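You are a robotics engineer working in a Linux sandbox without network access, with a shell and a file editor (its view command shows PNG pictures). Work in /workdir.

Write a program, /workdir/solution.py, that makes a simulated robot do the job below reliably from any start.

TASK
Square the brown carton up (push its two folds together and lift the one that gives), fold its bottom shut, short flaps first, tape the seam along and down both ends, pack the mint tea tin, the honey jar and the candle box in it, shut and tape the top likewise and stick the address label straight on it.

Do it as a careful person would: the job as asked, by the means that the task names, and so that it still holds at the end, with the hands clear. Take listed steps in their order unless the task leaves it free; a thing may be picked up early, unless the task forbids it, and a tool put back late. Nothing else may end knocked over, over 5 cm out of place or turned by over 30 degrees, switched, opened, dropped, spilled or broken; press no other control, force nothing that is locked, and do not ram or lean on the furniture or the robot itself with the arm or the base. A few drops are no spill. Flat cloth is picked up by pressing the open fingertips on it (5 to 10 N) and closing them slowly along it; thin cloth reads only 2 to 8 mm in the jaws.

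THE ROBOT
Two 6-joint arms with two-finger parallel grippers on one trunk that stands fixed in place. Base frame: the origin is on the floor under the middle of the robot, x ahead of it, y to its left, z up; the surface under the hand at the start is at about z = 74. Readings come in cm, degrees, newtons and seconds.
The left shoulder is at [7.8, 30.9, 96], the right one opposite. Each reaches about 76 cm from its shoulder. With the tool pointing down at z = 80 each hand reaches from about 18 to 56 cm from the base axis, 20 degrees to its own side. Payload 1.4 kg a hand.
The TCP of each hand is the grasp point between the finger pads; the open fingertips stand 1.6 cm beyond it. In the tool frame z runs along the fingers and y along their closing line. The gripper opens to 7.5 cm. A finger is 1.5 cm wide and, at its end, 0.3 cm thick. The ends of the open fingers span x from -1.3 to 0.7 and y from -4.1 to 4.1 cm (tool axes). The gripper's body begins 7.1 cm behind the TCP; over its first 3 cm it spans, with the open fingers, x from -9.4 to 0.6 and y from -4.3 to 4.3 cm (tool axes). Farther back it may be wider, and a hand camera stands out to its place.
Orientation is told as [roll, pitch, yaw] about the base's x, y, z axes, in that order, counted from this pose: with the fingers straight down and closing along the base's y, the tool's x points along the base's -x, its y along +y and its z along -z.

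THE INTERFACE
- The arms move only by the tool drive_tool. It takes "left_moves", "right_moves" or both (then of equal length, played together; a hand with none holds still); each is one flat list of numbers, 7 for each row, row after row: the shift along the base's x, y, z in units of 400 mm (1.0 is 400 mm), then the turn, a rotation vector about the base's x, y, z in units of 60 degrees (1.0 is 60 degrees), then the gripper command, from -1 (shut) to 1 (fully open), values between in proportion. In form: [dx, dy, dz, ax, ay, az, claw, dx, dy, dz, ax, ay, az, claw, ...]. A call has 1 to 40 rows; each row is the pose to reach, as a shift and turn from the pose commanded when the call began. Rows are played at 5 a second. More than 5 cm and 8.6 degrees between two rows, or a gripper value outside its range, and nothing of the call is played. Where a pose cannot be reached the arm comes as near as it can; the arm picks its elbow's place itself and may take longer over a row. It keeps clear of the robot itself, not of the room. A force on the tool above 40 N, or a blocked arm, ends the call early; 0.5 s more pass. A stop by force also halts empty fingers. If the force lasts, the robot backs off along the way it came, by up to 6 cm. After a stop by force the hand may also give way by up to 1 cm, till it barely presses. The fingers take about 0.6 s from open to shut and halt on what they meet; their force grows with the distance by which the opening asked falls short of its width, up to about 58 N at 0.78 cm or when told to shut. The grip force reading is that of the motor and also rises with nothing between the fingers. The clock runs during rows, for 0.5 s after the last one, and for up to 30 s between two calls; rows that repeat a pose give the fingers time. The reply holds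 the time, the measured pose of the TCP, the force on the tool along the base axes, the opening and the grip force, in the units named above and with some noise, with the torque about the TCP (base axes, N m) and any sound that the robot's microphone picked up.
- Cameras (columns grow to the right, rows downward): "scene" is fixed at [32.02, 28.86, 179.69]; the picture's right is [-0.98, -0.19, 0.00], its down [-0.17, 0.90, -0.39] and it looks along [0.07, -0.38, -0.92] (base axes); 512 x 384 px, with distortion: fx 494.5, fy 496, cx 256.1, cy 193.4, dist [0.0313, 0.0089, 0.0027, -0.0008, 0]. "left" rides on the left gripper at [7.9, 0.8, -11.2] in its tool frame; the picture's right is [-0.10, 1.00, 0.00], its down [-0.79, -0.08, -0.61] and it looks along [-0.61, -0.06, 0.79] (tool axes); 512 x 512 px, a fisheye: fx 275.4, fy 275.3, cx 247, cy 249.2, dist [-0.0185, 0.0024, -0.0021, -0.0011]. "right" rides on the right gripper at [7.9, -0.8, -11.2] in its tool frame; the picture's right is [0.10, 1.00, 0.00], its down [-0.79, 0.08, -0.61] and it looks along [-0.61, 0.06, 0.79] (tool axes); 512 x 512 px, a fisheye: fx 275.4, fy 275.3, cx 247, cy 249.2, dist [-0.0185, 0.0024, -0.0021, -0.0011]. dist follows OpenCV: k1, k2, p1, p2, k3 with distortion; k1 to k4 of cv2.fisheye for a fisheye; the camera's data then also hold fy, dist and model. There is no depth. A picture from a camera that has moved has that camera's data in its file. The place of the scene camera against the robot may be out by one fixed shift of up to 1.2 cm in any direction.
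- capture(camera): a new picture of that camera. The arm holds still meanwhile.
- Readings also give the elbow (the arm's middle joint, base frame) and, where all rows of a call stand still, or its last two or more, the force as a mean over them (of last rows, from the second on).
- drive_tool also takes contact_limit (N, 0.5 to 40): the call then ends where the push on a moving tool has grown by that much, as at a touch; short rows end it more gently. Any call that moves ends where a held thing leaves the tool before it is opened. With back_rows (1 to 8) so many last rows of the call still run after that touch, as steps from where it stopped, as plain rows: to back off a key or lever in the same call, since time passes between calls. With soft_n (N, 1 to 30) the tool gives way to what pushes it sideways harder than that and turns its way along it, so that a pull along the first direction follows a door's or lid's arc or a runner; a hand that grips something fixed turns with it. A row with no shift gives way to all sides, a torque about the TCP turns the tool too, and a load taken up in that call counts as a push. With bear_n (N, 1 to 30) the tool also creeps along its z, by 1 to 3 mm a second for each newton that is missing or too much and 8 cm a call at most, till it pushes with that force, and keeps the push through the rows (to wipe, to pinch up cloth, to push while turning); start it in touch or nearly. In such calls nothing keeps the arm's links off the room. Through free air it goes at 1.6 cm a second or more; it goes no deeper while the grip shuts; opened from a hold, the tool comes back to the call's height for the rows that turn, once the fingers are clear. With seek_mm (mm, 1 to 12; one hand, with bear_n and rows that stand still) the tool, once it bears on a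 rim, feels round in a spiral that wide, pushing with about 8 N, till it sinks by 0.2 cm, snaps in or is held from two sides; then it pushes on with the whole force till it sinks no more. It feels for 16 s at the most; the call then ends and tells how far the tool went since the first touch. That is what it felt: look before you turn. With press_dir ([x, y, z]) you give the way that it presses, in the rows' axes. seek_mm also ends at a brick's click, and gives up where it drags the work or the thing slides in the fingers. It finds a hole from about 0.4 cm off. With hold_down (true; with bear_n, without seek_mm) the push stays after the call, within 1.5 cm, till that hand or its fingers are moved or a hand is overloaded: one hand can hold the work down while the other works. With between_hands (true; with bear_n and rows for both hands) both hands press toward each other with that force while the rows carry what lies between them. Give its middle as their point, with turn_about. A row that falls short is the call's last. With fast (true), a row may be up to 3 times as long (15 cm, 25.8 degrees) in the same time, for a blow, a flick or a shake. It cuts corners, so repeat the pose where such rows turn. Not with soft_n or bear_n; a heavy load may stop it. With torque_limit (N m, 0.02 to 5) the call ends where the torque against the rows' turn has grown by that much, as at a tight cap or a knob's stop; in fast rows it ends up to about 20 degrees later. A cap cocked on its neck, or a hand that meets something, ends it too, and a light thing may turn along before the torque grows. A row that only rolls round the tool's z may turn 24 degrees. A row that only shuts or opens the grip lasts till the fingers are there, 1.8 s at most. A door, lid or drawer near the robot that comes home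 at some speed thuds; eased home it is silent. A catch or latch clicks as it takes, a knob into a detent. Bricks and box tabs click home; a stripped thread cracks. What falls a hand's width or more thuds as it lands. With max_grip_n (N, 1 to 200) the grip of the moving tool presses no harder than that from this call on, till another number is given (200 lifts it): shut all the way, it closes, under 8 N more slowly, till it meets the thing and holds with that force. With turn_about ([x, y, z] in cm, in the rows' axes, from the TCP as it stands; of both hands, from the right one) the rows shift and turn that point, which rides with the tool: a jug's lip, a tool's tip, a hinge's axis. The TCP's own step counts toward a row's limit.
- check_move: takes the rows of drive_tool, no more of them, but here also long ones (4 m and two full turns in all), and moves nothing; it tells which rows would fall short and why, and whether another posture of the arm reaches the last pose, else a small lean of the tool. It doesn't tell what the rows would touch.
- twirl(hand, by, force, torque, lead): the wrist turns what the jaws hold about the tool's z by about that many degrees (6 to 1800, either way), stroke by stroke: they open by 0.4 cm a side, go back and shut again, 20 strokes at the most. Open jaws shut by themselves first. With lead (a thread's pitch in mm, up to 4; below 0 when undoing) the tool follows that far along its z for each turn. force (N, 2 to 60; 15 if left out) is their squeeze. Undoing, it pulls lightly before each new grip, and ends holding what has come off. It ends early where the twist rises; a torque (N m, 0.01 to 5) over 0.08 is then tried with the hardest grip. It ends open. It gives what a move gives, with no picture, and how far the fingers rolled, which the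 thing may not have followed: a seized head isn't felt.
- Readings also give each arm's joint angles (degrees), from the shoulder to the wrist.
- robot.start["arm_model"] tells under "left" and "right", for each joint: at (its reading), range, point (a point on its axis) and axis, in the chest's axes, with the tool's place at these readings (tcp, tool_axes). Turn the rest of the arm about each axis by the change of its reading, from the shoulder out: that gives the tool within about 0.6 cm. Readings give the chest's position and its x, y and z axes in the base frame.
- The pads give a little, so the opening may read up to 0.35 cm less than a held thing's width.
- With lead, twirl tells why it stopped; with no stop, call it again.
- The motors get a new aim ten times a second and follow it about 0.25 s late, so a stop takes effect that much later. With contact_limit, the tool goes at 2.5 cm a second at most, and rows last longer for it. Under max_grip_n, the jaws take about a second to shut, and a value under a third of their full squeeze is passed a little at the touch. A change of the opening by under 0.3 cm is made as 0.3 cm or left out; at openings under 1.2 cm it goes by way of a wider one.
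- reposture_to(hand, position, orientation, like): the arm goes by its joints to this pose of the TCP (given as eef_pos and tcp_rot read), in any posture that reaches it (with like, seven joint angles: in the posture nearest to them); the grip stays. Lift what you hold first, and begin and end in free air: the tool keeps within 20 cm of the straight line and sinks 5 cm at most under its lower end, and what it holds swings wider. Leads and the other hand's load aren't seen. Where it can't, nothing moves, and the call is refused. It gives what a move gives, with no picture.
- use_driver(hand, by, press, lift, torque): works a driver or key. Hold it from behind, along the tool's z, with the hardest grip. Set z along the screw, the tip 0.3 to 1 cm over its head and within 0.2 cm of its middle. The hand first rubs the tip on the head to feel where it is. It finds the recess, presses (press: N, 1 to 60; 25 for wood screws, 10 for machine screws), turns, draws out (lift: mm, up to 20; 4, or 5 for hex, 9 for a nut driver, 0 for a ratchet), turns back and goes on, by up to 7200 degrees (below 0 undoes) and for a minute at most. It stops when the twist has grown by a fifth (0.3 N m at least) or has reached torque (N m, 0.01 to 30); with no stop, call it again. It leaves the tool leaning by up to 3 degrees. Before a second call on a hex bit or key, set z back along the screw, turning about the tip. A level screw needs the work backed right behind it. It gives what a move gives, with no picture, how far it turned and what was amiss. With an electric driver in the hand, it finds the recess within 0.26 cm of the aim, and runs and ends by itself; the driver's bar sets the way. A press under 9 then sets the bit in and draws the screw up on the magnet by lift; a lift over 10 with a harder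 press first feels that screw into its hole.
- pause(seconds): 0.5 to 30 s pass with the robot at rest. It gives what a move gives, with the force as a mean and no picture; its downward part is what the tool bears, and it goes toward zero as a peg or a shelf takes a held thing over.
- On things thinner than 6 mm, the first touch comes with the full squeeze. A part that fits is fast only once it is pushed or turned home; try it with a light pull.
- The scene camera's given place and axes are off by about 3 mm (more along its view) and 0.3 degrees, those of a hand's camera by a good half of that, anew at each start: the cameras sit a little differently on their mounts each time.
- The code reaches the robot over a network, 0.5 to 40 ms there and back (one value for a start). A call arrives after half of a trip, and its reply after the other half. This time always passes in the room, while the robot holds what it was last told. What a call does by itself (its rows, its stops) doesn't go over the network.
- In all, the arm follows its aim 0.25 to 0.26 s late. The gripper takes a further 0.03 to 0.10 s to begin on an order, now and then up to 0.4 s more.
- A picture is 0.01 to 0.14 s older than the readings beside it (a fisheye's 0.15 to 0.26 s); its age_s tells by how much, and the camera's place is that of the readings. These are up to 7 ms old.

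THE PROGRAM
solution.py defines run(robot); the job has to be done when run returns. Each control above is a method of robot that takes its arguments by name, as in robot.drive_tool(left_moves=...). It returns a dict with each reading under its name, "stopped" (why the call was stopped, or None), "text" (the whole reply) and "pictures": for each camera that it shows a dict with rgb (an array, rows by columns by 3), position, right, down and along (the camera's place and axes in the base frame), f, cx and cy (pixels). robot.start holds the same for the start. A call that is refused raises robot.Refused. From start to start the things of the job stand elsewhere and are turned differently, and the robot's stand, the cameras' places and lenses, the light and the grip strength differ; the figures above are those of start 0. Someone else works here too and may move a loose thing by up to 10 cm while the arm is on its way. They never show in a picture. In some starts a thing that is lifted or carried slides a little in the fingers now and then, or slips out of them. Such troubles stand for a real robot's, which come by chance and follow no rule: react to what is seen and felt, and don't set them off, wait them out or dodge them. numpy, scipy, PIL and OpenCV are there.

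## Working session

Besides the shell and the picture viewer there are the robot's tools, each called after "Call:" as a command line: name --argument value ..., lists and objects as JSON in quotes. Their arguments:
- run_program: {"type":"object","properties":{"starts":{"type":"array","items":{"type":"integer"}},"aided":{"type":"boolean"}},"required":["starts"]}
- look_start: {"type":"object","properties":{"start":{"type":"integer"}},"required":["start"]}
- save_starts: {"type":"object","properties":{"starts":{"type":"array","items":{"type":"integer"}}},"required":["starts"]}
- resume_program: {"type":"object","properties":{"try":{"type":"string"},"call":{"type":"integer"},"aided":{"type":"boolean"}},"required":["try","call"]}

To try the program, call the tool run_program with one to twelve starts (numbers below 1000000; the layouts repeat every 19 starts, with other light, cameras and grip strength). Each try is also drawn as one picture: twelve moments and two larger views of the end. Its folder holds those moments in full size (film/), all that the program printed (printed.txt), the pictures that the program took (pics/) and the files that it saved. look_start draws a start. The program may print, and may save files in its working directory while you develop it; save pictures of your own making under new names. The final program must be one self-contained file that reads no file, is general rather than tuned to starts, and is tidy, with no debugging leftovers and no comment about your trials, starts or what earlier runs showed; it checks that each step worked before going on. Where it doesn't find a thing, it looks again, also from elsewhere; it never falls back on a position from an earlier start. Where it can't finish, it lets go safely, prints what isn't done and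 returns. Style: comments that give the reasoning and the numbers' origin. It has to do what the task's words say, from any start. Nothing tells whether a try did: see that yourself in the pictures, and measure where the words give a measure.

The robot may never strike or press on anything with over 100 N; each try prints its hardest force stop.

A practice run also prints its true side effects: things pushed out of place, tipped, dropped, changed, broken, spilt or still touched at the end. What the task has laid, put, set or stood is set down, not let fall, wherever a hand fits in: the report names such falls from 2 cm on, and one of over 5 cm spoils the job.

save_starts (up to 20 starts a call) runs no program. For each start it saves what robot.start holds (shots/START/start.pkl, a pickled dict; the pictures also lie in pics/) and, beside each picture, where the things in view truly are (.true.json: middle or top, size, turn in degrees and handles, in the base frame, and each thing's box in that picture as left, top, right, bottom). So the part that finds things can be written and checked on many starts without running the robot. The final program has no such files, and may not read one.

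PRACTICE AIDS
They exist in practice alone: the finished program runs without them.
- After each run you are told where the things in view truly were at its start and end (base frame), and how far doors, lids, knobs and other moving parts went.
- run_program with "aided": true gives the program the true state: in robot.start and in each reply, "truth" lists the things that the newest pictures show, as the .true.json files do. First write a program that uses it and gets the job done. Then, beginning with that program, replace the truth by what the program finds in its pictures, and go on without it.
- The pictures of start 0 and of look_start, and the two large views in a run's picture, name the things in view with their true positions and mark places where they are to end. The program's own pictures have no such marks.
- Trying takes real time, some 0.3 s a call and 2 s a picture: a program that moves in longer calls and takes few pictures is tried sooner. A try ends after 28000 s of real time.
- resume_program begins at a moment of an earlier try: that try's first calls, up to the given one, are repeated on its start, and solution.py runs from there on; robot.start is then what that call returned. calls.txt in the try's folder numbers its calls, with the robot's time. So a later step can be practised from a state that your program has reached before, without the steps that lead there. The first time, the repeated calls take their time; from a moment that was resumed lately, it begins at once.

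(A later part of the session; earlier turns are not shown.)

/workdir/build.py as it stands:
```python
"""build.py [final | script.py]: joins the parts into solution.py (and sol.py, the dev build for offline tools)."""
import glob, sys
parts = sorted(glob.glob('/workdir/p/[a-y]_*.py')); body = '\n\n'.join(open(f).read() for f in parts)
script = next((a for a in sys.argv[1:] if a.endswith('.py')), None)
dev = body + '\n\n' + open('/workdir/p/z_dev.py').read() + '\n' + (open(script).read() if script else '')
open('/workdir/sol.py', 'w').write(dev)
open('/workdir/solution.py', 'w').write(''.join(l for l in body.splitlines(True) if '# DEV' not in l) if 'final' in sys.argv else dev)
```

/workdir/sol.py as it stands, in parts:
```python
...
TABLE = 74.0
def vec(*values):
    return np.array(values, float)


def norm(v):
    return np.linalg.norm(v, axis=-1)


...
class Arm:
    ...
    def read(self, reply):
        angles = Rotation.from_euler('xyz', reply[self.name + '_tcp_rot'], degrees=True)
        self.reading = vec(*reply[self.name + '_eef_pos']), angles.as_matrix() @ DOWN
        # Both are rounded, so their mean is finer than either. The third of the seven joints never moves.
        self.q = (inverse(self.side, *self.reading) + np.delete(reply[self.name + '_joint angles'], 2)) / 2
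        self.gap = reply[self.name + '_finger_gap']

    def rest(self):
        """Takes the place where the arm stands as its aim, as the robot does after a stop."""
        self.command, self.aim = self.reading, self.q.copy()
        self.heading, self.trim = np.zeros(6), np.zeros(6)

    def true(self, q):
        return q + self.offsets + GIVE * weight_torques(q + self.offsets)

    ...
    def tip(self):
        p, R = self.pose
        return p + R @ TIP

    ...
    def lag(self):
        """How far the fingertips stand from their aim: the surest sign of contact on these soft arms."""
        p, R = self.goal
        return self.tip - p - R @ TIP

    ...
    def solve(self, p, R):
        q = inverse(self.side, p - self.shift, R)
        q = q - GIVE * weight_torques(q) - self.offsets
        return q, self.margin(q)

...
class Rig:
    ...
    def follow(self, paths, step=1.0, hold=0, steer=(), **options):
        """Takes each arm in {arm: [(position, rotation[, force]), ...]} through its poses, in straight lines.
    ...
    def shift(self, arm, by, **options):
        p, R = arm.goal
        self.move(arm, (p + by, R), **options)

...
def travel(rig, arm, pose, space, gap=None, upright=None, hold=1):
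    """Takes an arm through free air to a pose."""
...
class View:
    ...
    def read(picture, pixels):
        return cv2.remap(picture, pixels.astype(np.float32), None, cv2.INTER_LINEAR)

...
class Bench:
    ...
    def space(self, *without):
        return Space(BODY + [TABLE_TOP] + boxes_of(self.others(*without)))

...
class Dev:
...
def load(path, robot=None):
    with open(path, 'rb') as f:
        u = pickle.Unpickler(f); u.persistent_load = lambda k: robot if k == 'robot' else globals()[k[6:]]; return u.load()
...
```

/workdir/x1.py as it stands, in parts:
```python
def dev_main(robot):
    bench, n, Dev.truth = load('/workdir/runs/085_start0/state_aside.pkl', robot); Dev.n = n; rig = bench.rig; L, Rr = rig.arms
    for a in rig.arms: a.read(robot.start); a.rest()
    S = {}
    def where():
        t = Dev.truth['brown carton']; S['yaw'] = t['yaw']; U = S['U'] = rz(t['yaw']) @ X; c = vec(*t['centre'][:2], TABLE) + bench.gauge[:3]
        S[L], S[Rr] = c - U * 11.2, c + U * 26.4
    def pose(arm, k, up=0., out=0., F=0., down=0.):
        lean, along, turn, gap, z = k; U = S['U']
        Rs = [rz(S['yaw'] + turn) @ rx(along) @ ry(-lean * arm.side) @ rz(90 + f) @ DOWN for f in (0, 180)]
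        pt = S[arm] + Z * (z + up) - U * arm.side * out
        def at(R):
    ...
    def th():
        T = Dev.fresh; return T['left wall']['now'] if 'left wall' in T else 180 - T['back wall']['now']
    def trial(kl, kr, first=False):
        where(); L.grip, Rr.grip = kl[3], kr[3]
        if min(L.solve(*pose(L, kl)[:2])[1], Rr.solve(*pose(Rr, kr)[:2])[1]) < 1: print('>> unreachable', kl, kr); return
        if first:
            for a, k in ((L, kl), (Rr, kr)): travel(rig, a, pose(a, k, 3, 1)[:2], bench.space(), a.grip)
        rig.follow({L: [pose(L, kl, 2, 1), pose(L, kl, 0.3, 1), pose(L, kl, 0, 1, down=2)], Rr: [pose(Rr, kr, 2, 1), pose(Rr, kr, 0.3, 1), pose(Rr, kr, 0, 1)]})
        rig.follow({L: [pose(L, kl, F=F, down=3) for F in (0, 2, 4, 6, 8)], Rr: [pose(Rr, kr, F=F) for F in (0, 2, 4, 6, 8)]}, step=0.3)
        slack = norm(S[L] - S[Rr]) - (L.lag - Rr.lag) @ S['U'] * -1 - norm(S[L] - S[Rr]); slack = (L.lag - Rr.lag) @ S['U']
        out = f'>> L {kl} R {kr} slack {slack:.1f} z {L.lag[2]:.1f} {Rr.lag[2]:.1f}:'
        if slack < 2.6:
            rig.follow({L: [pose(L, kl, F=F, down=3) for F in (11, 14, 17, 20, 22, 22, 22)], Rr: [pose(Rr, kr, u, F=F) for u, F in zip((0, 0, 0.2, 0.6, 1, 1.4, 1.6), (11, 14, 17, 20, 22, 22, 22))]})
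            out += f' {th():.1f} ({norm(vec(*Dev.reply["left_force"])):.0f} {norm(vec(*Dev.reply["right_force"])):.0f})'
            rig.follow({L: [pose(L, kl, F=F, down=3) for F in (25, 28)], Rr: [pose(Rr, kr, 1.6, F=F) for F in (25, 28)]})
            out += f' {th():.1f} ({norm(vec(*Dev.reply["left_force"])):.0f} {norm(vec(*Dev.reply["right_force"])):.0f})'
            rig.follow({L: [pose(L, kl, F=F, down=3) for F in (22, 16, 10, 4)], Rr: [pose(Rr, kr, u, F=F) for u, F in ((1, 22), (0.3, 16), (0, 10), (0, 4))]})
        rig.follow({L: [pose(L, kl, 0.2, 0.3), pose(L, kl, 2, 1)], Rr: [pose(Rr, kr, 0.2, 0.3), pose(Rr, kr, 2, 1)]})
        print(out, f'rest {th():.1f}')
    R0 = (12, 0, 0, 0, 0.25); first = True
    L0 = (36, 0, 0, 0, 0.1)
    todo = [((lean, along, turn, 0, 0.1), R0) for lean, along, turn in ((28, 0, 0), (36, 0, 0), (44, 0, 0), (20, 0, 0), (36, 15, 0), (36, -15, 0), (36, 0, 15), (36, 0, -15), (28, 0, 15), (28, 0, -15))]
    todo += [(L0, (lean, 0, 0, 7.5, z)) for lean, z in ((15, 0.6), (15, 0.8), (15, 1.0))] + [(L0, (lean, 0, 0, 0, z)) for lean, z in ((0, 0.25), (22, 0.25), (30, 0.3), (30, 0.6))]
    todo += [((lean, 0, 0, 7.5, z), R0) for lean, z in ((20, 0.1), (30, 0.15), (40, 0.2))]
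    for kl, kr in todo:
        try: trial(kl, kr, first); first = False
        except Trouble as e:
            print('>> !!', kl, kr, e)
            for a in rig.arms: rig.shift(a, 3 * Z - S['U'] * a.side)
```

Call:
resume_program --try "085_start0" --call 112 --aided true

```text
start 0: the program ran to its end; ended at 273 s after 53 calls; force stops 0; side effects: parcel is still touched; picture: runs/086_start0/film.png
truly, at the start (base frame, cm): brown carton middle [40.9, -18.6, 74.2], turned -93.0 degrees; mint tea tin middle [34.6, 16.5, 78.0], turned -92.0 degrees; brown carton inside top [36.7, -18.4, 81.8], turned -93.0 degrees; honey jar middle [34.4, 9.1, 77.8], turned -92.0 degrees; candle box middle [34.1, 1.7, 77.1], turned -2.0 degrees; address label middle [53.9, 17.1, 81.5], turned -107.0 degrees; brown carton back bottom flap middle [31.4, -33.1, 75.1], turned to 0.0 degrees (shut 90.0, open 0.0); brown carton front bottom flap middle [32.3, -18.1, 74.2], turned to 0.0 degrees (shut 90.0, open 0.0); brown carton left bottom flap middle [32.9, -14.7, 74.8], turned to 0.0 degrees (shut 90.0, open 0.0); brown carton back wall middle [40.0, -33.6, 75.1], turned to 178.0 degrees (shut 90.0, open 0.0); brown carton left wall middle [41.1, -15.1, 74.8], turned to 2.0 degrees (shut 90.0, open 0.0); brown carton back top flap middle [48.7, -34.1, 75.1], turned to 0.0 degrees (shut 90.0, open 0.0); brown carton front top flap middle [49.5, -19.1, 74.2], turned to 0.0 degrees (shut 90.0, open 0.0); brown carton left top flap middle [49.3, -15.6, 74.8], turned to 0.0 degrees (shut 90.0, open 0.0); red tape gun middle [44.3, -52.2, 76.9], turned -7.0 degrees; gift tray middle [34.4, 9.1, 74.7], turned -92.0 degrees
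truly, at the end (base frame, cm): brown carton middle [39.3, -13.7, 75.8], turned -120.0 degrees; mint tea tin middle [34.6, 16.5, 78.0], turned -92.0 degrees; brown carton inside top [35.2, -12.1, 83.5], turned -120.0 degrees; honey jar middle [34.4, 9.1, 77.8], turned -92.0 degrees; candle box middle [34.5, 3.9, 77.1], turned -13.0 degrees; address label middle [53.9, 17.1, 81.5], turned -107.0 degrees; brown carton left wall middle [41.0, -10.7, 76.8], turned to 2.0 degrees (shut 90.0, open 0.0); brown carton right wall middle [30.1, -29.7, 74.5], turned to 2.0 degrees (shut 90.0, open 0.0); brown carton left bottom flap middle [33.8, -6.6, 76.8], turned to -1.3 degrees (shut 90.0, open 0.0); brown carton left top flap middle [48.1, -14.7, 76.9], turned to -1.3 degrees (shut 90.0, open 0.0); brown carton back wall middle [31.8, -26.7, 75.5], turned to 178.0 degrees (shut 90.0, open 0.0); brown carton front bottom flap middle [31.8, -9.4, 75.8], turned to 0.7 degrees (shut 90.0, open 0.0); brown carton right bottom flap middle [23.0, -25.6, 74.5], turned to 0.0 degrees (shut 90.0, open 0.0); brown carton back top flap middle [39.3, -31.0, 75.6], turned to -1.3 degrees (shut 90.0, open 0.0); brown carton front top flap middle [46.8, -17.9, 76.0], turned to 1.3 degrees (shut 90.0, open 0.0); gift tray middle [34.4, 9.1, 74.7], turned -92.0 degrees
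truly, parts that move: brown carton back bottom flap turns from 90 (shut) to 0 (open) degrees: 0 at the start, 0 to 0 on the way, 0 at the end; brown carton front bottom flap turns from 90 (shut) to 0 (open) degrees: 0 at the start, 0 to 2.4 on the way, 0.7 at the end; brown carton left bottom flap turns from 90 (shut) to 0 (open) degrees: 0 at the start, -1.9 to 0 on the way, -1.3 at the end; brown carton back wall turns from 90 (shut) to 0 (open) degrees: 178 at the start, 171.8 to 178 on the way, 178 at the end; brown carton left wall turns from 90 (shut) to 0 (open) degrees: 2 at the start, 2 to 8.2 on the way, 2 at the end; brown carton back top flap turns from 90 (shut) to 0 (open) degrees: 0 at the start, -1.9 to 0.2 on the way, -1.3 at the end; brown carton front top flap turns from 90 (shut) to 0 (open) degrees: 0 at the start, 0 to 2.4 on the way, 1.3 at the end; brown carton left top flap turns from 90 (shut) to 0 (open) degrees: 0 at the start, -1.8 to 0 on the way, -1.3 at the end
wall 143 cpu 1
```

```bash
cd /workdir; grep ">>" runs/086_start0/out.txt | cut -c1-190; grep -v ">>" runs/086_start0/out.txt | head -12 | cut -c1-150
```

```text
>> L (28, 0, 0, 0, 0.1) R (12, 0, 0, 0, 0.25) slack 5.7 z 1.5 0.8: rest 2.0
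>> L (36, 0, 0, 0, 0.1) R (12, 0, 0, 0, 0.25) slack 1.2 z 0.5 -0.2: 2.0 (24 18) 2.0 (29 25) rest 2.0
>> L (44, 0, 0, 0, 0.1) R (12, 0, 0, 0, 0.25) slack 1.2 z 0.3 -0.2: 2.0 (22 19) 2.0 (28 25) rest 2.0
>> L (20, 0, 0, 0, 0.1) R (12, 0, 0, 0, 0.25) slack 1.3 z 0.4 -0.2: 2.0 (25 19) 2.0 (26 25) rest 2.0
>> L (36, 15, 0, 0, 0.1) R (12, 0, 0, 0, 0.25) slack 1.3 z 0.6 -0.2: 2.0 (21 18) 2.0 (29 25) rest 2.0
>> L (36, -15, 0, 0, 0.1) R (12, 0, 0, 0, 0.25) slack 1.2 z 0.4 -0.2: 2.0 (19 20) 2.0 (30 24) rest 2.0
>> L (36, 0, 15, 0, 0.1) R (12, 0, 0, 0, 0.25) slack 1.0 z 0.3 -0.2: 2.0 (22 20) 2.0 (26 25) rest 2.0
>> L (36, 0, -15, 0, 0.1) R (12, 0, 0, 0, 0.25) slack -0.4 z 1.1 -0.2: 6.6 (24 20) 8.2 (32 27) rest 2.0
>> L (28, 0, 15, 0, 0.1) R (12, 0, 0, 0, 0.25) slack 1.0 z 1.2 -0.1: 4.7 (18 19) 5.4 (24 25) rest 2.0
>> unreachable (28, 0, -15, 0, 0.1) (12, 0, 0, 0, 0.25)
>> unreachable (36, 0, 0, 0, 0.1) (15, 0, 0, 7.5, 0.6)
>> unreachable (36, 0, 0, 0, 0.1) (15, 0, 0, 7.5, 0.8)
>> unreachable (36, 0, 0, 0, 0.1) (15, 0, 0, 7.5, 1.0)
>> unreachable (36, 0, 0, 0, 0.1) (0, 0, 0, 0, 0.25)
>> unreachable (36, 0, 0, 0, 0.1) (22, 0, 0, 0, 0.25)
>> unreachable (36, 0, 0, 0, 0.1) (30, 0, 0, 0, 0.3)
>> unreachable (36, 0, 0, 0, 0.1) (30, 0, 0, 0, 0.6)
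>> unreachable (20, 0, 0, 7.5, 0.1) (12, 0, 0, 0, 0.25)
>> unreachable (30, 0, 0, 7.5, 0.15) (12, 0, 0, 0, 0.25)
>> unreachable (40, 0, 0, 7.5, 0.2) (12, 0, 0, 0, 0.25)
[98] l 42.3 -5.7 77.1 e 0.5 -0.0 1.9 F -1 2 -2 | th=2 41.0 -22.6 74.2 y-91 t0
[99] r 40.2 -45.8 77.2 e -0.6 -0.0 -0.5 F 4 -3 -1 | th=2 41.0 -22.5 74.2 y-91 t0
[100] l 42.3 -5.7 74.1 e -0.4 0.9 0.1 F -0 1 5 | r 40.2 -45.8 74.2 e -0.6 -0.0 0.4 F -2 -1 8 | th=2 41.1 -22.5 74.6 y-92 t2
[101] l 42.2 -6.7 74.1 e -0.4 -2.3 1.5 F -4 4 2 | r 40.3 -44.8 74.2 e -0.4 3.4 0.8 F 1 -2 0 | th=2 41.5 -20.2 74.4 y-93 t1
[102] l 42.3 -5.7 76.1 e 0.1 -0.1 1.3 F 5 -5 -2 | r 40.2 -45.8 76.2 e -0.1 0.0 -0.6 F -0 1 -2 | th=2 41.5 -20.3 74.2 y-92 t0
[103] l 42.7 -7.4 74.1 e -0.4 0.5 0.4 F 0 -1 2 | r 41.3 -47.5 74.2 e -0.7 -0.1 -0.3 F 1 -0 6 | th=2 41.5 -20.3 74.2 y-92 t0
[104] l 42.6 -8.4 74.1 e -0.8 -0.2 0.5 F -6 10 3 | r 41.3 -46.5 74.2 e -0.4 1.0 -0.2 F 4 -9 1 | th=2 41.5 -20.0 74.2 y-92 t0
[105] l 42.6 -8.4 74.1 e -0.8 -0.6 0.7 F -6 23 3 | r 41.3 -46.5 75.8 e -0.2 1.4 -0.6 F -0 -18 -3 | th=2 41.6 -20.0 74.5 y-92 t2
[106] l 42.6 -8.4 74.1 e -0.8 -0.8 0.8 F -5 28 3 | r 41.3 -46.5 75.8 e -0.2 1.6 -0.3 F 1 -25 -2 | th=2 41.6 -20.0 74.6 y-92 t2
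[107] l 42.6 -8.4 74.1 e -0.7 -0.1 0.4 F -4 5 3 | r 41.3 -46.5 74.2 e -0.5 0.9 -0.3 F -1 -2 5 | th=2 41.5 -19.9 74.2 y-93 t0
[108] l 42.7 -7.4 76.1 e 0.3 0.1 1.3 F 6 -4 -2 | r 41.3 -47.5 76.2 e -0.4 -0.2 -0.6 F -0 1 -2 | th=2 41.5 -19.9 74.2 y-93 t0
[109] l 42.9 -7.0 74.1 e -0.3 0.6 0.4 F -5 2 3 | r 40.8 -47.1 74.2 e -0.6 -0.1 -0.3 F 1 -2 6 | th=2 41.5 -19.9 74.2 y-93 t0
```

```bash
cd /workdir; python3 - <<'EOF'
import json,glob
for f in glob.glob('shots/0/pics/*scene*.true.json')[:1]:
    d=json.load(open(f)); d=d if isinstance(d,list) else d.get('things',d)
    for t in d:
        if 'carton' in t['name']: print({k:v for k,v in t.items() if k!='box'})
EOF
ls runs/085_start5/pics | tail -30 | tr '\n' ' '
```

```text
{'name': 'brown carton', 'centre': [40.9, -18.6, 74.2], 'size': [22.0, 9.6, 0.4], 'yaw': -93.0, 'tilt': 0, 'foot_top_z': [74.0, 74.3]}
{'name': 'brown carton inside', 'top': [36.7, -18.4, 81.8], 'size': [20.8, 13.8], 'yaw': -93.0}
{'name': 'brown carton back bottom flap', 'centre': [31.4, -33.1, 75.1], 'handles': [[28.2, -36.5, 75.1]], 'moves': 'turns', 'axis': [-0.06, -1.0, 0.0], 'pivot': [35.2, -33.3, 75.1], 'now': 0.0, 'shut_open': [90.0, 0.0]}
{'name': 'brown carton front bottom flap', 'centre': [32.3, -18.1, 74.2], 'handles': [[29.5, -14.4, 74.2]], 'moves': 'turns', 'axis': [0.06, 1.0, 0.0], 'pivot': [36.1, -18.4, 74.2], 'now': 0.0, 'shut_open': [90.0, 0.0]}
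{'name': 'brown carton left bottom flap', 'centre': [32.9, -14.7, 74.8], 'handles': [[29.7, -16.9, 74.9]], 'moves': 'turns', 'axis': [-0.06, -1.0, 0.03], 'pivot': [36.7, -14.9, 74.8], 'now': 0.0, 'shut_open': [90.0, 0.0]}
{'name': 'brown carton back wall', 'centre': [40.0, -33.6, 75.1], 'moves': 'turns', 'axis': [-1.0, 0.06, 0.0], 'pivot': [39.4, -44.6, 74.9], 'now': 178.0, 'shut_open': [90.0, 0.0]}
{'name': 'brown carton left wall', 'centre': [41.1, -15.1, 74.8], 'moves': 'turns', 'axis': [-1.0, 0.06, 0.0], 'pivot': [40.7, -22.6, 74.9], 'now': 2.0, 'shut_open': [90.0, 0.0]}
{'name': 'brown carton back top flap', 'centre': [48.7, -34.1, 75.1], 'handles': [[51.6, -34.2, 75.1]], 'moves': 'turns', 'axis': [0.06, 1.0, 0.0], 'pivot': [44.8, -33.9, 75.1], 'now': 0.0, 'shut_open': [90.0, 0.0]}
{'name': 'brown carton front top flap', 'centre': [49.5, -19.1, 74.2], 'handles': [[52.5, -19.3, 74.2]], 'moves': 'turns', 'axis': [-0.06, -1.0, 0.0], 'pivot': [45.7, -18.9, 74.2], 'now': 0.0, 'shut_open': [90.0, 0.0]}
{'name': 'brown carton left top flap', 'centre': [49.3, -15.6, 74.8], 'handles': [[52.3, -15.7, 74.8]], 'moves': 'turns', 'axis': [0.06, 1.0, -0.03], 'pivot': [45.5, -15.4, 74.8], 'now': 0.0, 'shut_open': [90.0, 0.0]}
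179_left.json 179_left.png 181_right.json 181_right.png 182_scene.json 182_scene.png 185_left.json 185_left.png 186_right.json 186_right.png 187_scene.json 187_scene.png 206_left.json 206_left.png 208_right.json 208_right.png 209_scene.json 209_scene.png 230_left.json 230_left.png 232_right.json 232_right.png 233_scene.json 233_scene.png 253_left.json 253_left.png 255_right.json 255_right.png 256_scene.json 256_scene.png 
```

```bash
cd /workdir; grep "MARK aside" runs/085_start12/out.txt; python3 - <<'EOF'
s=open('/workdir/x1.py').read()
s=s.replace('085_start0','085_start12').replace("    for a in rig.arms: a.read(robot.start); a.rest()\n","")
s=s[:s.index("    def trial")]+'''    def trial(kl, kr, first=False):
        where(); L.grip, Rr.grip = kl[3], kr[3]
        if min(L.solve(*pose(L, kl)[:2])[1], Rr.solve(*pose(Rr, kr)[:2])[1]) < 1: print('>> unreachable', kl, kr); return
        if first:
            for a, k in ((L, kl), (Rr, kr)): travel(rig, a, pose(a, k, 3, 1)[:2], bench.space(), a.grip)
        rig.follow({L: [pose(L, kl, 2, 1), pose(L, kl, 0.3, 1), pose(L, kl, 0, 1, down=2)], Rr: [pose(Rr, kr, 2, 1), pose(Rr, kr, 0.3, 1), pose(Rr, kr, 0, 1)]})
        rig.follow({L: [pose(L, kl, F=F, down=3) for F in (0, 2, 4, 6, 8)], Rr: [pose(Rr, kr, F=F) for F in (0, 2, 4, 6, 8)]}, step=0.3)
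        slack = (L.lag - Rr.lag) @ S['U']
        out = f'>> L {kl} R {kr} slack {slack:.1f} z {L.lag[2]:.1f} {Rr.lag[2]:.1f}:'
        def go(kl, kr, ups, Fs):
            rig.follow({L: [pose(L, kl, F=F, down=3) for F in Fs], Rr: [pose(Rr, kr, u, F=F) for u, F in zip(ups, Fs)]}); return f' {th():.1f}'
        def plus(k, d): return (k[0] + d, *k[1:])
        if slack < 2.6:
            S['yaw'] = -90; S['U'] = -Y; S[L], S[Rr] = vec(37, -4, TABLE), vec(37, -41.6, TABLE)
            rig.follow({L: [pose(L, kl, F=8, down=3)], Rr: [pose(Rr, kr, F=8)]}, step=0.5)
            out += go(kl, kr, (0, 0, 0.2, 0.6, 1, 1.4, 1.6), (11, 14, 17, 20, 22, 22, 22))
            out += f' ({norm(vec(*Dev.reply["left_force"])):.0f} {norm(vec(*Dev.reply["right_force"])):.0f})'
            for a, b in ((6, 0), (-6, 0), (0, 0), (0, 6), (0, -6), (0, 0)): out += go(plus(kl, a), plus(kr, b), [1.6], [22])
            out += ' |' + go(kl, kr, (1.6, 1.6), (25, 28)) + go(plus(kl, 6), kr, [1.6], [28])
            go(kl, kr, (1, 0.3, 0, 0), (22, 16, 10, 4))
        rig.follow({L: [pose(L, kl, 0.2, 0.3), pose(L, kl, 2, 1)], Rr: [pose(Rr, kr, 0.2, 0.3), pose(Rr, kr, 2, 1)]})
        print(out, f'rest {th():.1f}')
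    R0 = (12, 0, 0, 0, 0.25); first = True
    L0 = (36, 0, 0, 0, 0.1)
    todo = [((lean, along, turn, 0, 0.1), R0) for lean, along, turn in ((12, 0, 0), (20, 0, 0), (28, 0, 0), (36, 0, 0), (44, 0, 0), (36, 15, 0), (36, -15, 0), (36, 0, 15), (36, 0, -15), (28, 0, 15), (28, 0, -15))]
    todo += [(L0, (lean, 0, 0, 7.5, z)) for lean, z in ((15, 0.6), (15, 0.8), (15, 1.0))] + [(L0, (lean, 0, 0, 0, z)) for lean, z in ((0, 0.25), (22, 0.25), (30, 0.3), (30, 0.6))]
    todo += [((lean, 0, 0, 7.5, z), R0) for lean, z in ((20, 0.1), (30, 0.15), (40, 0.2))]
    for kl, kr in todo:
        try: trial(kl, kr, first); first = False
        except Trouble as e:
            print('>> !!', kl, kr, e)
            for a in rig.arms: rig.shift(a, 3 * Z - S['U'] * a.side)
'''
open('/workdir/x1.py','w').write(s)
EOF
python3 build.py x1.py
```

```text
MARK aside call 98 cpu 15 clock None
```

Call:
resume_program --try "085_start12" --call 97 --aided true

```text
start 12: the program ran to its end; ended at 325 s after 119 calls; force stops 1, the hardest at 40 N; side effects: none; picture: runs/087_start12/film.png
truly, at the start (base frame, cm): brown carton middle [35.8, -4.8, 74.2], turned -92.0 degrees; mint tea tin middle [32.3, 28.3, 78.0], turned -75.0 degrees; brown carton inside top [31.6, -4.6, 81.8], turned -92.0 degrees; honey jar middle [34.3, 21.2, 77.8], turned -75.0 degrees; candle box middle [36.2, 14.1, 77.1], turned 15.0 degrees; address label middle [49.5, 25.7, 81.5], turned -84.0 degrees; gift tray middle [34.3, 21.2, 74.7], turned -75.0 degrees; brown carton front bottom flap middle [27.1, -4.4, 74.2], turned to 0.0 degrees (shut 90.0, open 0.0); brown carton left bottom flap middle [27.7, -1.0, 74.8], turned to 0.0 degrees (shut 90.0, open 0.0); brown carton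 back bottom flap middle [26.6, -19.4, 75.1], turned to 0.0 degrees (shut 90.0, open 0.0); brown carton left wall middle [35.9, -1.3, 74.8], turned to 2.0 degrees (shut 90.0, open 0.0); label feeder middle [52.1, 26.0, 77.7], turned -84.0 degrees; brown carton back wall middle [35.2, -19.8, 75.1], turned to 178.0 degrees (shut 90.0, open 0.0); brown carton left top flap middle [44.1, -1.6, 74.8], turned to 0.0 degrees (shut 90.0, open 0.0); brown carton front top flap middle [44.4, -5.1, 74.2], turned to 0.0 degrees (shut 90.0, open 0.0); brown carton back top flap middle [43.8, -20.1, 75.1], turned to 0.0 degrees (shut 90.0, open 0.0)
truly, at the end (base frame, cm): brown carton middle [29.9, -9.7, 74.2], turned -139.0 degrees; mint tea tin middle [32.3, 28.3, 78.0], turned -75.0 degrees; brown carton inside top [27.2, -6.5, 81.8], turned -139.0 degrees; honey jar middle [34.3, 21.2, 77.8], turned -75.0 degrees; candle box middle [36.2, 14.1, 77.1], turned 15.0 degrees; address label middle [49.5, 25.7, 81.5], turned -84.0 degrees; brown carton left wall middle [32.6, -7.4, 74.8], turned to 2.0 degrees (shut 90.0, open 0.0); brown carton left bottom flap middle [27.2, -1.1, 74.9], turned to -0.4 degrees (shut 90.0, open 0.0); brown carton left top flap middle [38.0, -13.6, 74.8], turned to 0.1 degrees (shut 90.0, open 0.0); brown carton front bottom flap middle [24.3, -3.1, 74.2], turned to 0.8 degrees (shut 90.0, open 0.0); brown carton back top flap middle [24.2, -26.0, 75.1], turned to 0.1 degrees (shut 90.0, open 0.0); brown carton front top flap middle [35.6, -16.2, 74.2], turned to 0.3 degrees (shut 90.0, open 0.0); brown carton back wall middle [18.6, -19.5, 75.1], turned to 178.0 degrees (shut 90.0, open 0.0); gift tray middle [34.3, 21.2, 74.7], turned -75.0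 degrees; brown carton back bottom flap middle [13.0, -12.9, 75.1], turned to 0.1 degrees (shut 90.0, open 0.0); red tape gun middle [37.4, -58.1, 76.9], turned 38.0 degrees
truly, parts that move: brown carton front bottom flap turns from 90 (shut) to 0 (open) degrees: 0 at the start, 0 to 0.9 on the way, 0.8 at the end; brown carton left bottom flap turns from 90 (shut) to 0 (open) degrees: 0 at the start, -0.4 to 0 on the way, -0.4 at the end; brown carton back bottom flap turns from 90 (shut) to 0 (open) degrees: 0 at the start, 0 to 0.1 on the way, 0.1 at the end; brown carton left wall turns from 90 (shut) to 0 (open) degrees: 2 at the start, 2 to 9.9 on the way, 2 at the end; brown carton back wall turns from 90 (shut) to 0 (open) degrees: 178 at the start, 170.1 to 178 on the way, 178 at the end; brown carton left top flap turns from 90 (shut) to 0 (open) degrees: 0 at the start, -0.2 to 0.1 on the way, 0.1 at the end; brown carton front top flap turns from 90 (shut) to 0 (open) degrees: 0 at the start, 0 to 0.5 on the way, 0.3 at the end; brown carton back top flap turns from 90 (shut) to 0 (open) degrees: 0 at the start, 0 to 0.1 on the way, 0.1 at the end
wall 283 cpu 2
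```

```bash
cd /workdir; grep ">>" runs/087_start12/out.txt | cut -c1-190
```

```text
>> L (12, 0, 0, 0, 0.1) R (12, 0, 0, 0, 0.25) slack 1.3 z -0.2 -0.0: 2.0 (26 17) 2.0 2.1 2.0 2.1 2.1 2.1 | 2.1 2.1 rest 2.0
>> L (20, 0, 0, 0, 0.1) R (12, 0, 0, 0, 0.25) slack 1.3 z -0.2 0.0: 2.0 (18 18) 2.0 2.0 2.0 2.0 2.0 2.0 | 2.0 2.0 rest 2.0
>> L (28, 0, 0, 0, 0.1) R (12, 0, 0, 0, 0.25) slack 1.3 z -0.1 0.1: 2.0 (19 17) 2.0 2.0 2.0 2.0 2.0 2.0 | 2.0 2.0 rest 2.0
>> L (36, 0, 0, 0, 0.1) R (12, 0, 0, 0, 0.25) slack 1.3 z -0.1 0.1: 2.0 (18 16) 2.0 2.0 2.0 2.0 2.0 2.0 | 2.0 2.0 rest 2.0
>> L (44, 0, 0, 0, 0.1) R (12, 0, 0, 0, 0.25) slack 1.3 z -0.1 0.0: 2.0 (18 19) 2.0 2.0 2.0 2.0 2.0 2.0 | 2.0 2.0 rest 2.0
>> L (36, 15, 0, 0, 0.1) R (12, 0, 0, 0, 0.25) slack 1.4 z 0.1 0.2: 2.0 (28 15) 2.0 2.0 2.0 2.0 2.0 2.0 | 2.0 2.0 rest 2.0
>> L (36, -15, 0, 0, 0.1) R (12, 0, 0, 0, 0.25) slack 1.3 z -0.1 0.0: 2.0 (19 19) 2.0 2.0 2.0 2.0 2.0 2.0 | 8.6 9.0 rest 2.0
>> !! (36, 0, 15, 0, 0.1) (12, 0, 0, 0, 0.25) stopped in row 2 (left hand): the force on the tool passed its limit at 40 N (the readings are from after the stop); the commanded pose is now t
>> L (36, 0, -15, 0, 0.1) R (12, 0, 0, 0, 0.25) slack 6.8 z 0.6 0.3: rest 2.0
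>> !! (28, 0, 15, 0, 0.1) (12, 0, 0, 0, 0.25) right hand out of reach, approached as far as the arm can: row 17 (row 17: the arm would meet the robot's body; short by 0.3 cm and 1.0 degrees)
>> !! (28, 0, -15, 0, 0.1) (12, 0, 0, 0, 0.25) right hand out of reach, approached as far as the arm can: row 2 (row 2: the arm would meet the robot's body; short by 0.9 cm and 1.0 degrees)
>> unreachable (36, 0, 0, 0, 0.1) (15, 0, 0, 7.5, 0.6)
>> unreachable (36, 0, 0, 0, 0.1) (15, 0, 0, 7.5, 0.8)
>> unreachable (36, 0, 0, 0, 0.1) (15, 0, 0, 7.5, 1.0)
>> unreachable (36, 0, 0, 0, 0.1) (0, 0, 0, 0, 0.25)
>> unreachable (36, 0, 0, 0, 0.1) (22, 0, 0, 0, 0.25)
>> unreachable (36, 0, 0, 0, 0.1) (30, 0, 0, 0, 0.3)
>> unreachable (36, 0, 0, 0, 0.1) (30, 0, 0, 0, 0.6)
>> unreachable (20, 0, 0, 7.5, 0.1) (12, 0, 0, 0, 0.25)
>> unreachable (30, 0, 0, 7.5, 0.15) (12, 0, 0, 0, 0.25)
>> unreachable (40, 0, 0, 7.5, 0.2) (12, 0, 0, 0, 0.25)
```

```bash
cd /workdir; python3 - <<'EOF'
s=open('/workdir/x1.py').read()
a=s.index("            out += go(kl, kr, (0, 0, 0.2"); b=s.index("        rig.follow({L: [pose(L, kl, 0.2, 0.3)")
s=s[:a]+'''            if (L.lag - Rr.lag) @ S['U'] < 2.6:
                z0 = Rr.tip[2]; out += ' zr %.1f' % (z0 - TABLE)
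                out += go(kl, kr, (0, 0.2, 0.5, 0.8), (11, 14, 17, 17)); F = 17
                while th() < 5 and F < 29 and (L.lag - Rr.lag) @ S['U'] < 5: F += 3; out += go(kl, kr, (1.4, 1.5), (F, F))
                out += f' F {F} ({norm(vec(*Dev.reply["left_force"])):.0f} {norm(vec(*Dev.reply["right_force"])):.0f})'
                go(kl, kr, (1, 0.3, 0, 0), (17, 14, 10, 4))
'''+s[b:]
a=s.index("    R0 = (12"); b=s.index("    for kl, kr in todo")
s=s[:a]+'''    first = True; L0 = (16, 0, 0, 0, 0.1); L1 = (36, 0, 0, 0, 0.1)
    todo = [(l, r) for r in [(12, 0, 0, 0, 0.25), (0, 0, 0, 0, 0.25), (22, 0, 0, 0, 0.25), (30, 0, 0, 0, 0.25), (30, 0, 0, 0, 0.5), (30, 0, 0, 0, 0.75), (12, 0, 0, 0, 0.7), (15, 0, 0, 7.5, 0.6), (15, 0, 0, 7.5, 0.8), (15, 0, 0, 7.5, 1.0), (0, 0, 0, 7.5, 0.6)] for l in (L0, L1)]
    todo += [((lean, 0, 0, 7.5, z), (12, 0, 0, 0, 0.25)) for lean, z in ((12, 0.1), (25, 0.15), (40, 0.2))]
'''+s[b:]
open('/workdir/x1.py','w').write(s)
EOF
python3 build.py x1.py
```

```text
(no output)
```

Call:
resume_program --try "085_start12" --call 98 --aided true

```text
start 12: the program ran to its end; ended at 463 s after 217 calls; force stops 0; side effects: none; picture: runs/088_start12/film.png
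truly, at the start (base frame, cm): brown carton middle [35.8, -4.8, 74.2], turned -92.0 degrees; mint tea tin middle [32.3, 28.3, 78.0], turned -75.0 degrees; brown carton inside top [31.6, -4.6, 81.8], turned -92.0 degrees; honey jar middle [34.3, 21.2, 77.8], turned -75.0 degrees; candle box middle [36.2, 14.1, 77.1], turned 15.0 degrees; address label middle [49.5, 25.7, 81.5], turned -84.0 degrees; gift tray middle [34.3, 21.2, 74.7], turned -75.0 degrees; brown carton front bottom flap middle [27.1, -4.4, 74.2], turned to 0.0 degrees (shut 90.0, open 0.0); brown carton left bottom flap middle [27.7, -1.0, 74.8], turned to 0.0 degrees (shut 90.0, open 0.0); brown carton back bottom flap middle [26.6, -19.4, 75.1], turned to 0.0 degrees (shut 90.0, open 0.0); brown carton left wall middle [35.9, -1.3, 74.8], turned to 2.0 degrees (shut 90.0, open 0.0); label feeder middle [52.1, 26.0, 77.7], turned -84.0 degrees; brown carton back wall middle [35.2, -19.8, 75.1], turned to 178.0 degrees (shut 90.0, open 0.0); brown carton left top flap middle [44.1, -1.6, 74.8], turned to 0.0 degrees (shut 90.0, open 0.0); brown carton front top flap middle [44.4, -5.1, 74.2], turned to 0.0 degrees (shut 90.0, open 0.0); brown carton back top flap middle [43.8, -20.1, 75.1], turned to 0.0 degrees (shut 90.0, open 0.0)
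truly, at the end (base frame, cm): brown carton middle [37.1, -15.3, 74.2], turned -91.0 degrees; mint tea tin middle [32.3, 28.3, 78.0], turned -75.0 degrees; brown carton inside top [32.9, -15.2, 81.8], turned -91.0 degrees; honey jar middle [34.3, 21.2, 77.8], turned -75.0 degrees; candle box middle [36.2, 14.1, 77.1], turned 15.0 degrees; address label middle [49.5, 25.7, 81.5], turned -84.0 degrees; brown carton left wall middle [37.2, -11.8, 74.8], turned to 2.0 degrees (shut 90.0, open 0.0); brown carton right wall middle [36.7, -33.8, 74.4], turned to 2.0 degrees (shut 90.0, open 0.0); brown carton left bottom flap middle [29.0, -11.6, 74.8], turned to 0.0 degrees (shut 90.0, open 0.0); brown carton left top flap middle [45.4, -12.0, 74.8], turned to 0.0 degrees (shut 90.0, open 0.0); red tape gun middle [37.4, -58.1, 76.9], turned 38.0 degrees; brown carton right bottom flap middle [28.4, -33.6, 74.4], turned to 0.0 degrees (shut 90.0, open 0.0); brown carton back wall middle [36.8, -30.3, 75.1], turned to 178.0 degrees (shut 90.0, open 0.0); brown carton front bottom flap middle [28.5, -15.1, 74.2], turned to 0.2 degrees (shut 90.0, open 0.0); brown carton front top flap middle [45.7, -15.5, 74.2], turned to 0.1 degrees (shut 90.0, open 0.0); brown carton back top flap middle [45.4, -30.5, 75.1], turned to 0.0 degrees (shut 90.0, open 0.0)
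truly, parts that move: brown carton front bottom flap turns from 90 (shut) to 0 (open) degrees: 0 at the start, 0 to 0.3 on the way, 0.2 at the end; brown carton left bottom flap turns from 90 (shut) to 0 (open) degrees: 0 at the start, 0 to 0 on the way, 0 at the end; brown carton back bottom flap turns from 90 (shut) to 0 (open) degrees: 0 at the start, 0 to 0 on the way, 0 at the end; brown carton left wall turns from 90 (shut) to 0 (open) degrees: 2 at the start, 2 to 9.3 on the way, 2 at the end; brown carton back wall turns from 90 (shut) to 0 (open) degrees: 178 at the start, 170.7 to 178 on the way, 178 at the end; brown carton left top flap turns from 90 (shut) to 0 (open) degrees: 0 at the start, 0 to 0 on the way, 0 at the end; brown carton front top flap turns from 90 (shut) to 0 (open) degrees: 0 at the start, 0 to 0.1 on the way, 0.1 at the end; brown carton back top flap turns from 90 (shut) to 0 (open) degrees: 0 at the start, 0 to 0 on the way, 0 at the end
wall 533 cpu 3
```

```bash
cd /workdir; grep ">>" runs/088_start12/out.txt | cut -c1-150
```

```text
>> L (16, 0, 0, 0, 0.1) R (12, 0, 0, 0, 0.25) slack 1.3 z -0.2 -0.1: zr 0.3 2.0 2.0 2.0 2.0 2.0 F 29 (30 23) rest 2.0
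>> L (36, 0, 0, 0, 0.1) R (12, 0, 0, 0, 0.25) slack 1.3 z -0.1 -0.0: zr 0.2 2.0 2.0 2.0 2.0 2.0 F 29 (24 24) rest 2.0
>> L (16, 0, 0, 0, 0.1) R (0, 0, 0, 0, 0.25) slack 1.2 z -0.2 -0.2: zr 0.0 2.0 2.0 8.6 F 23 (26 17) rest 2.0
>> L (36, 0, 0, 0, 0.1) R (0, 0, 0, 0, 0.25) slack 1.2 z -0.1 -0.1: zr 0.1 2.0 2.0 9.3 F 23 (24 19) rest 2.0
>> L (16, 0, 0, 0, 0.1) R (22, 0, 0, 0, 0.25) slack 1.4 z -0.2 0.2: zr 0.5 2.0 2.0 2.0 2.0 2.0 F 29 (32 23) rest 2.0
>> L (36, 0, 0, 0, 0.1) R (22, 0, 0, 0, 0.25) slack 1.3 z -0.1 0.2: zr 0.4 2.0 2.0 2.0 2.0 2.0 F 29 (32 24) rest 2.0
>> L (16, 0, 0, 0, 0.1) R (30, 0, 0, 0, 0.25) slack 1.3 z -0.2 0.3: zr 0.6 2.0 2.0 2.0 2.0 2.0 F 29 (32 23) rest 2.0
>> L (36, 0, 0, 0, 0.1) R (30, 0, 0, 0, 0.25) slack 1.3 z -0.1 0.1: zr 0.6 2.0 2.0 2.0 2.0 2.0 F 29 (29 24) rest 2.0
>> L (16, 0, 0, 0, 0.1) R (30, 0, 0, 0, 0.5) slack 1.3 z -0.2 0.2: zr 0.9 2.0 2.0 2.0 2.0 2.0 F 29 (35 22) rest 2.0
>> L (36, 0, 0, 0, 0.1) R (30, 0, 0, 0, 0.5) slack 1.3 z -0.2 0.2: zr 0.8 5.5 F 17 (14 14) rest 2.0
>> L (16, 0, 0, 0, 0.1) R (30, 0, 0, 0, 0.75) slack 1.3 z -0.2 0.2: zr 1.1 6.9 F 17 (23 12) rest 2.0
>> L (36, 0, 0, 0, 0.1) R (30, 0, 0, 0, 0.75) slack 1.3 z -0.1 0.2: zr 1.2 6.3 F 17 (16 14) rest 2.0
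>> L (16, 0, 0, 0, 0.1) R (12, 0, 0, 0, 0.7) slack 1.4 z -0.2 0.1: zr 0.7 2.0 8.5 F 20 (23 14) rest 2.0
>> L (36, 0, 0, 0, 0.1) R (12, 0, 0, 0, 0.7) slack 1.3 z -0.1 0.0: zr 0.9 5.1 F 17 (18 14) rest 2.0
>> L (16, 0, 0, 0, 0.1) R (15, 0, 0, 7.5, 0.6) slack 1.3 z -0.2 0.1: zr 1.7 2.0 2.0 2.0 2.0 2.0 F 29 (30 23) rest 2.0
>> L (36, 0, 0, 0, 0.1) R (15, 0, 0, 7.5, 0.6) slack 1.3 z -0.2 0.1: zr 1.7 2.0 2.0 2.0 2.0 2.0 F 29 (28 24) rest 2.0
>> L (16, 0, 0, 0, 0.1) R (15, 0, 0, 7.5, 0.8) slack 1.3 z -0.2 0.1: zr 1.9 2.0 5.5 F 20 (22 14) rest 2.0
>> L (36, 0, 0, 0, 0.1) R (15, 0, 0, 7.5, 0.8) slack 1.2 z -0.1 0.1: zr 2.0 2.0 2.0 9.3 F 23 (24 18) rest 2.0
>> L (16, 0, 0, 0, 0.1) R (15, 0, 0, 7.5, 1.0) slack 1.3 z -0.2 0.2: zr 2.1 4.9 8.7 F 20 (22 12) rest 2.0
>> L (36, 0, 0, 0, 0.1) R (15, 0, 0, 7.5, 1.0) slack 1.2 z -0.1 0.1: zr 2.1 6.2 F 17 (21 12) rest 2.0
>> L (16, 0, 0, 0, 0.1) R (0, 0, 0, 7.5, 0.6) slack 1.3 z -0.2 0.3: zr 0.8 2.0 2.0 2.0 2.0 2.0 F 29 (32 22) rest 2.0
>> L (36, 0, 0, 0, 0.1) R (0, 0, 0, 7.5, 0.6) slack 1.4 z -0.2 0.3: zr 0.8 2.0 2.0 2.0 2.0 2.0 F 29 (33 21) rest 2.0
>> L (12, 0, 0, 7.5, 0.1) R (12, 0, 0, 0, 0.25) slack 1.3 z -0.3 0.1: zr 0.3 2.0 2.0 2.0 2.0 2.0 F 29 (31 24) rest 2.0
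>> L (25, 0, 0, 7.5, 0.15) R (12, 0, 0, 0, 0.25) slack 1.3 z -0.3 0.0: zr 0.3 2.0 2.0 2.0 2.0 2.0 F 29 (32 24) rest 2.0
>> L (40, 0, 0, 7.5, 0.2) R (12, 0, 0, 0, 0.25) slack 1.3 z -0.2 -0.0: zr 0.2 2.0 2.0 2.0 2.0 2.0 F 29 (25 22) rest 2.0
```

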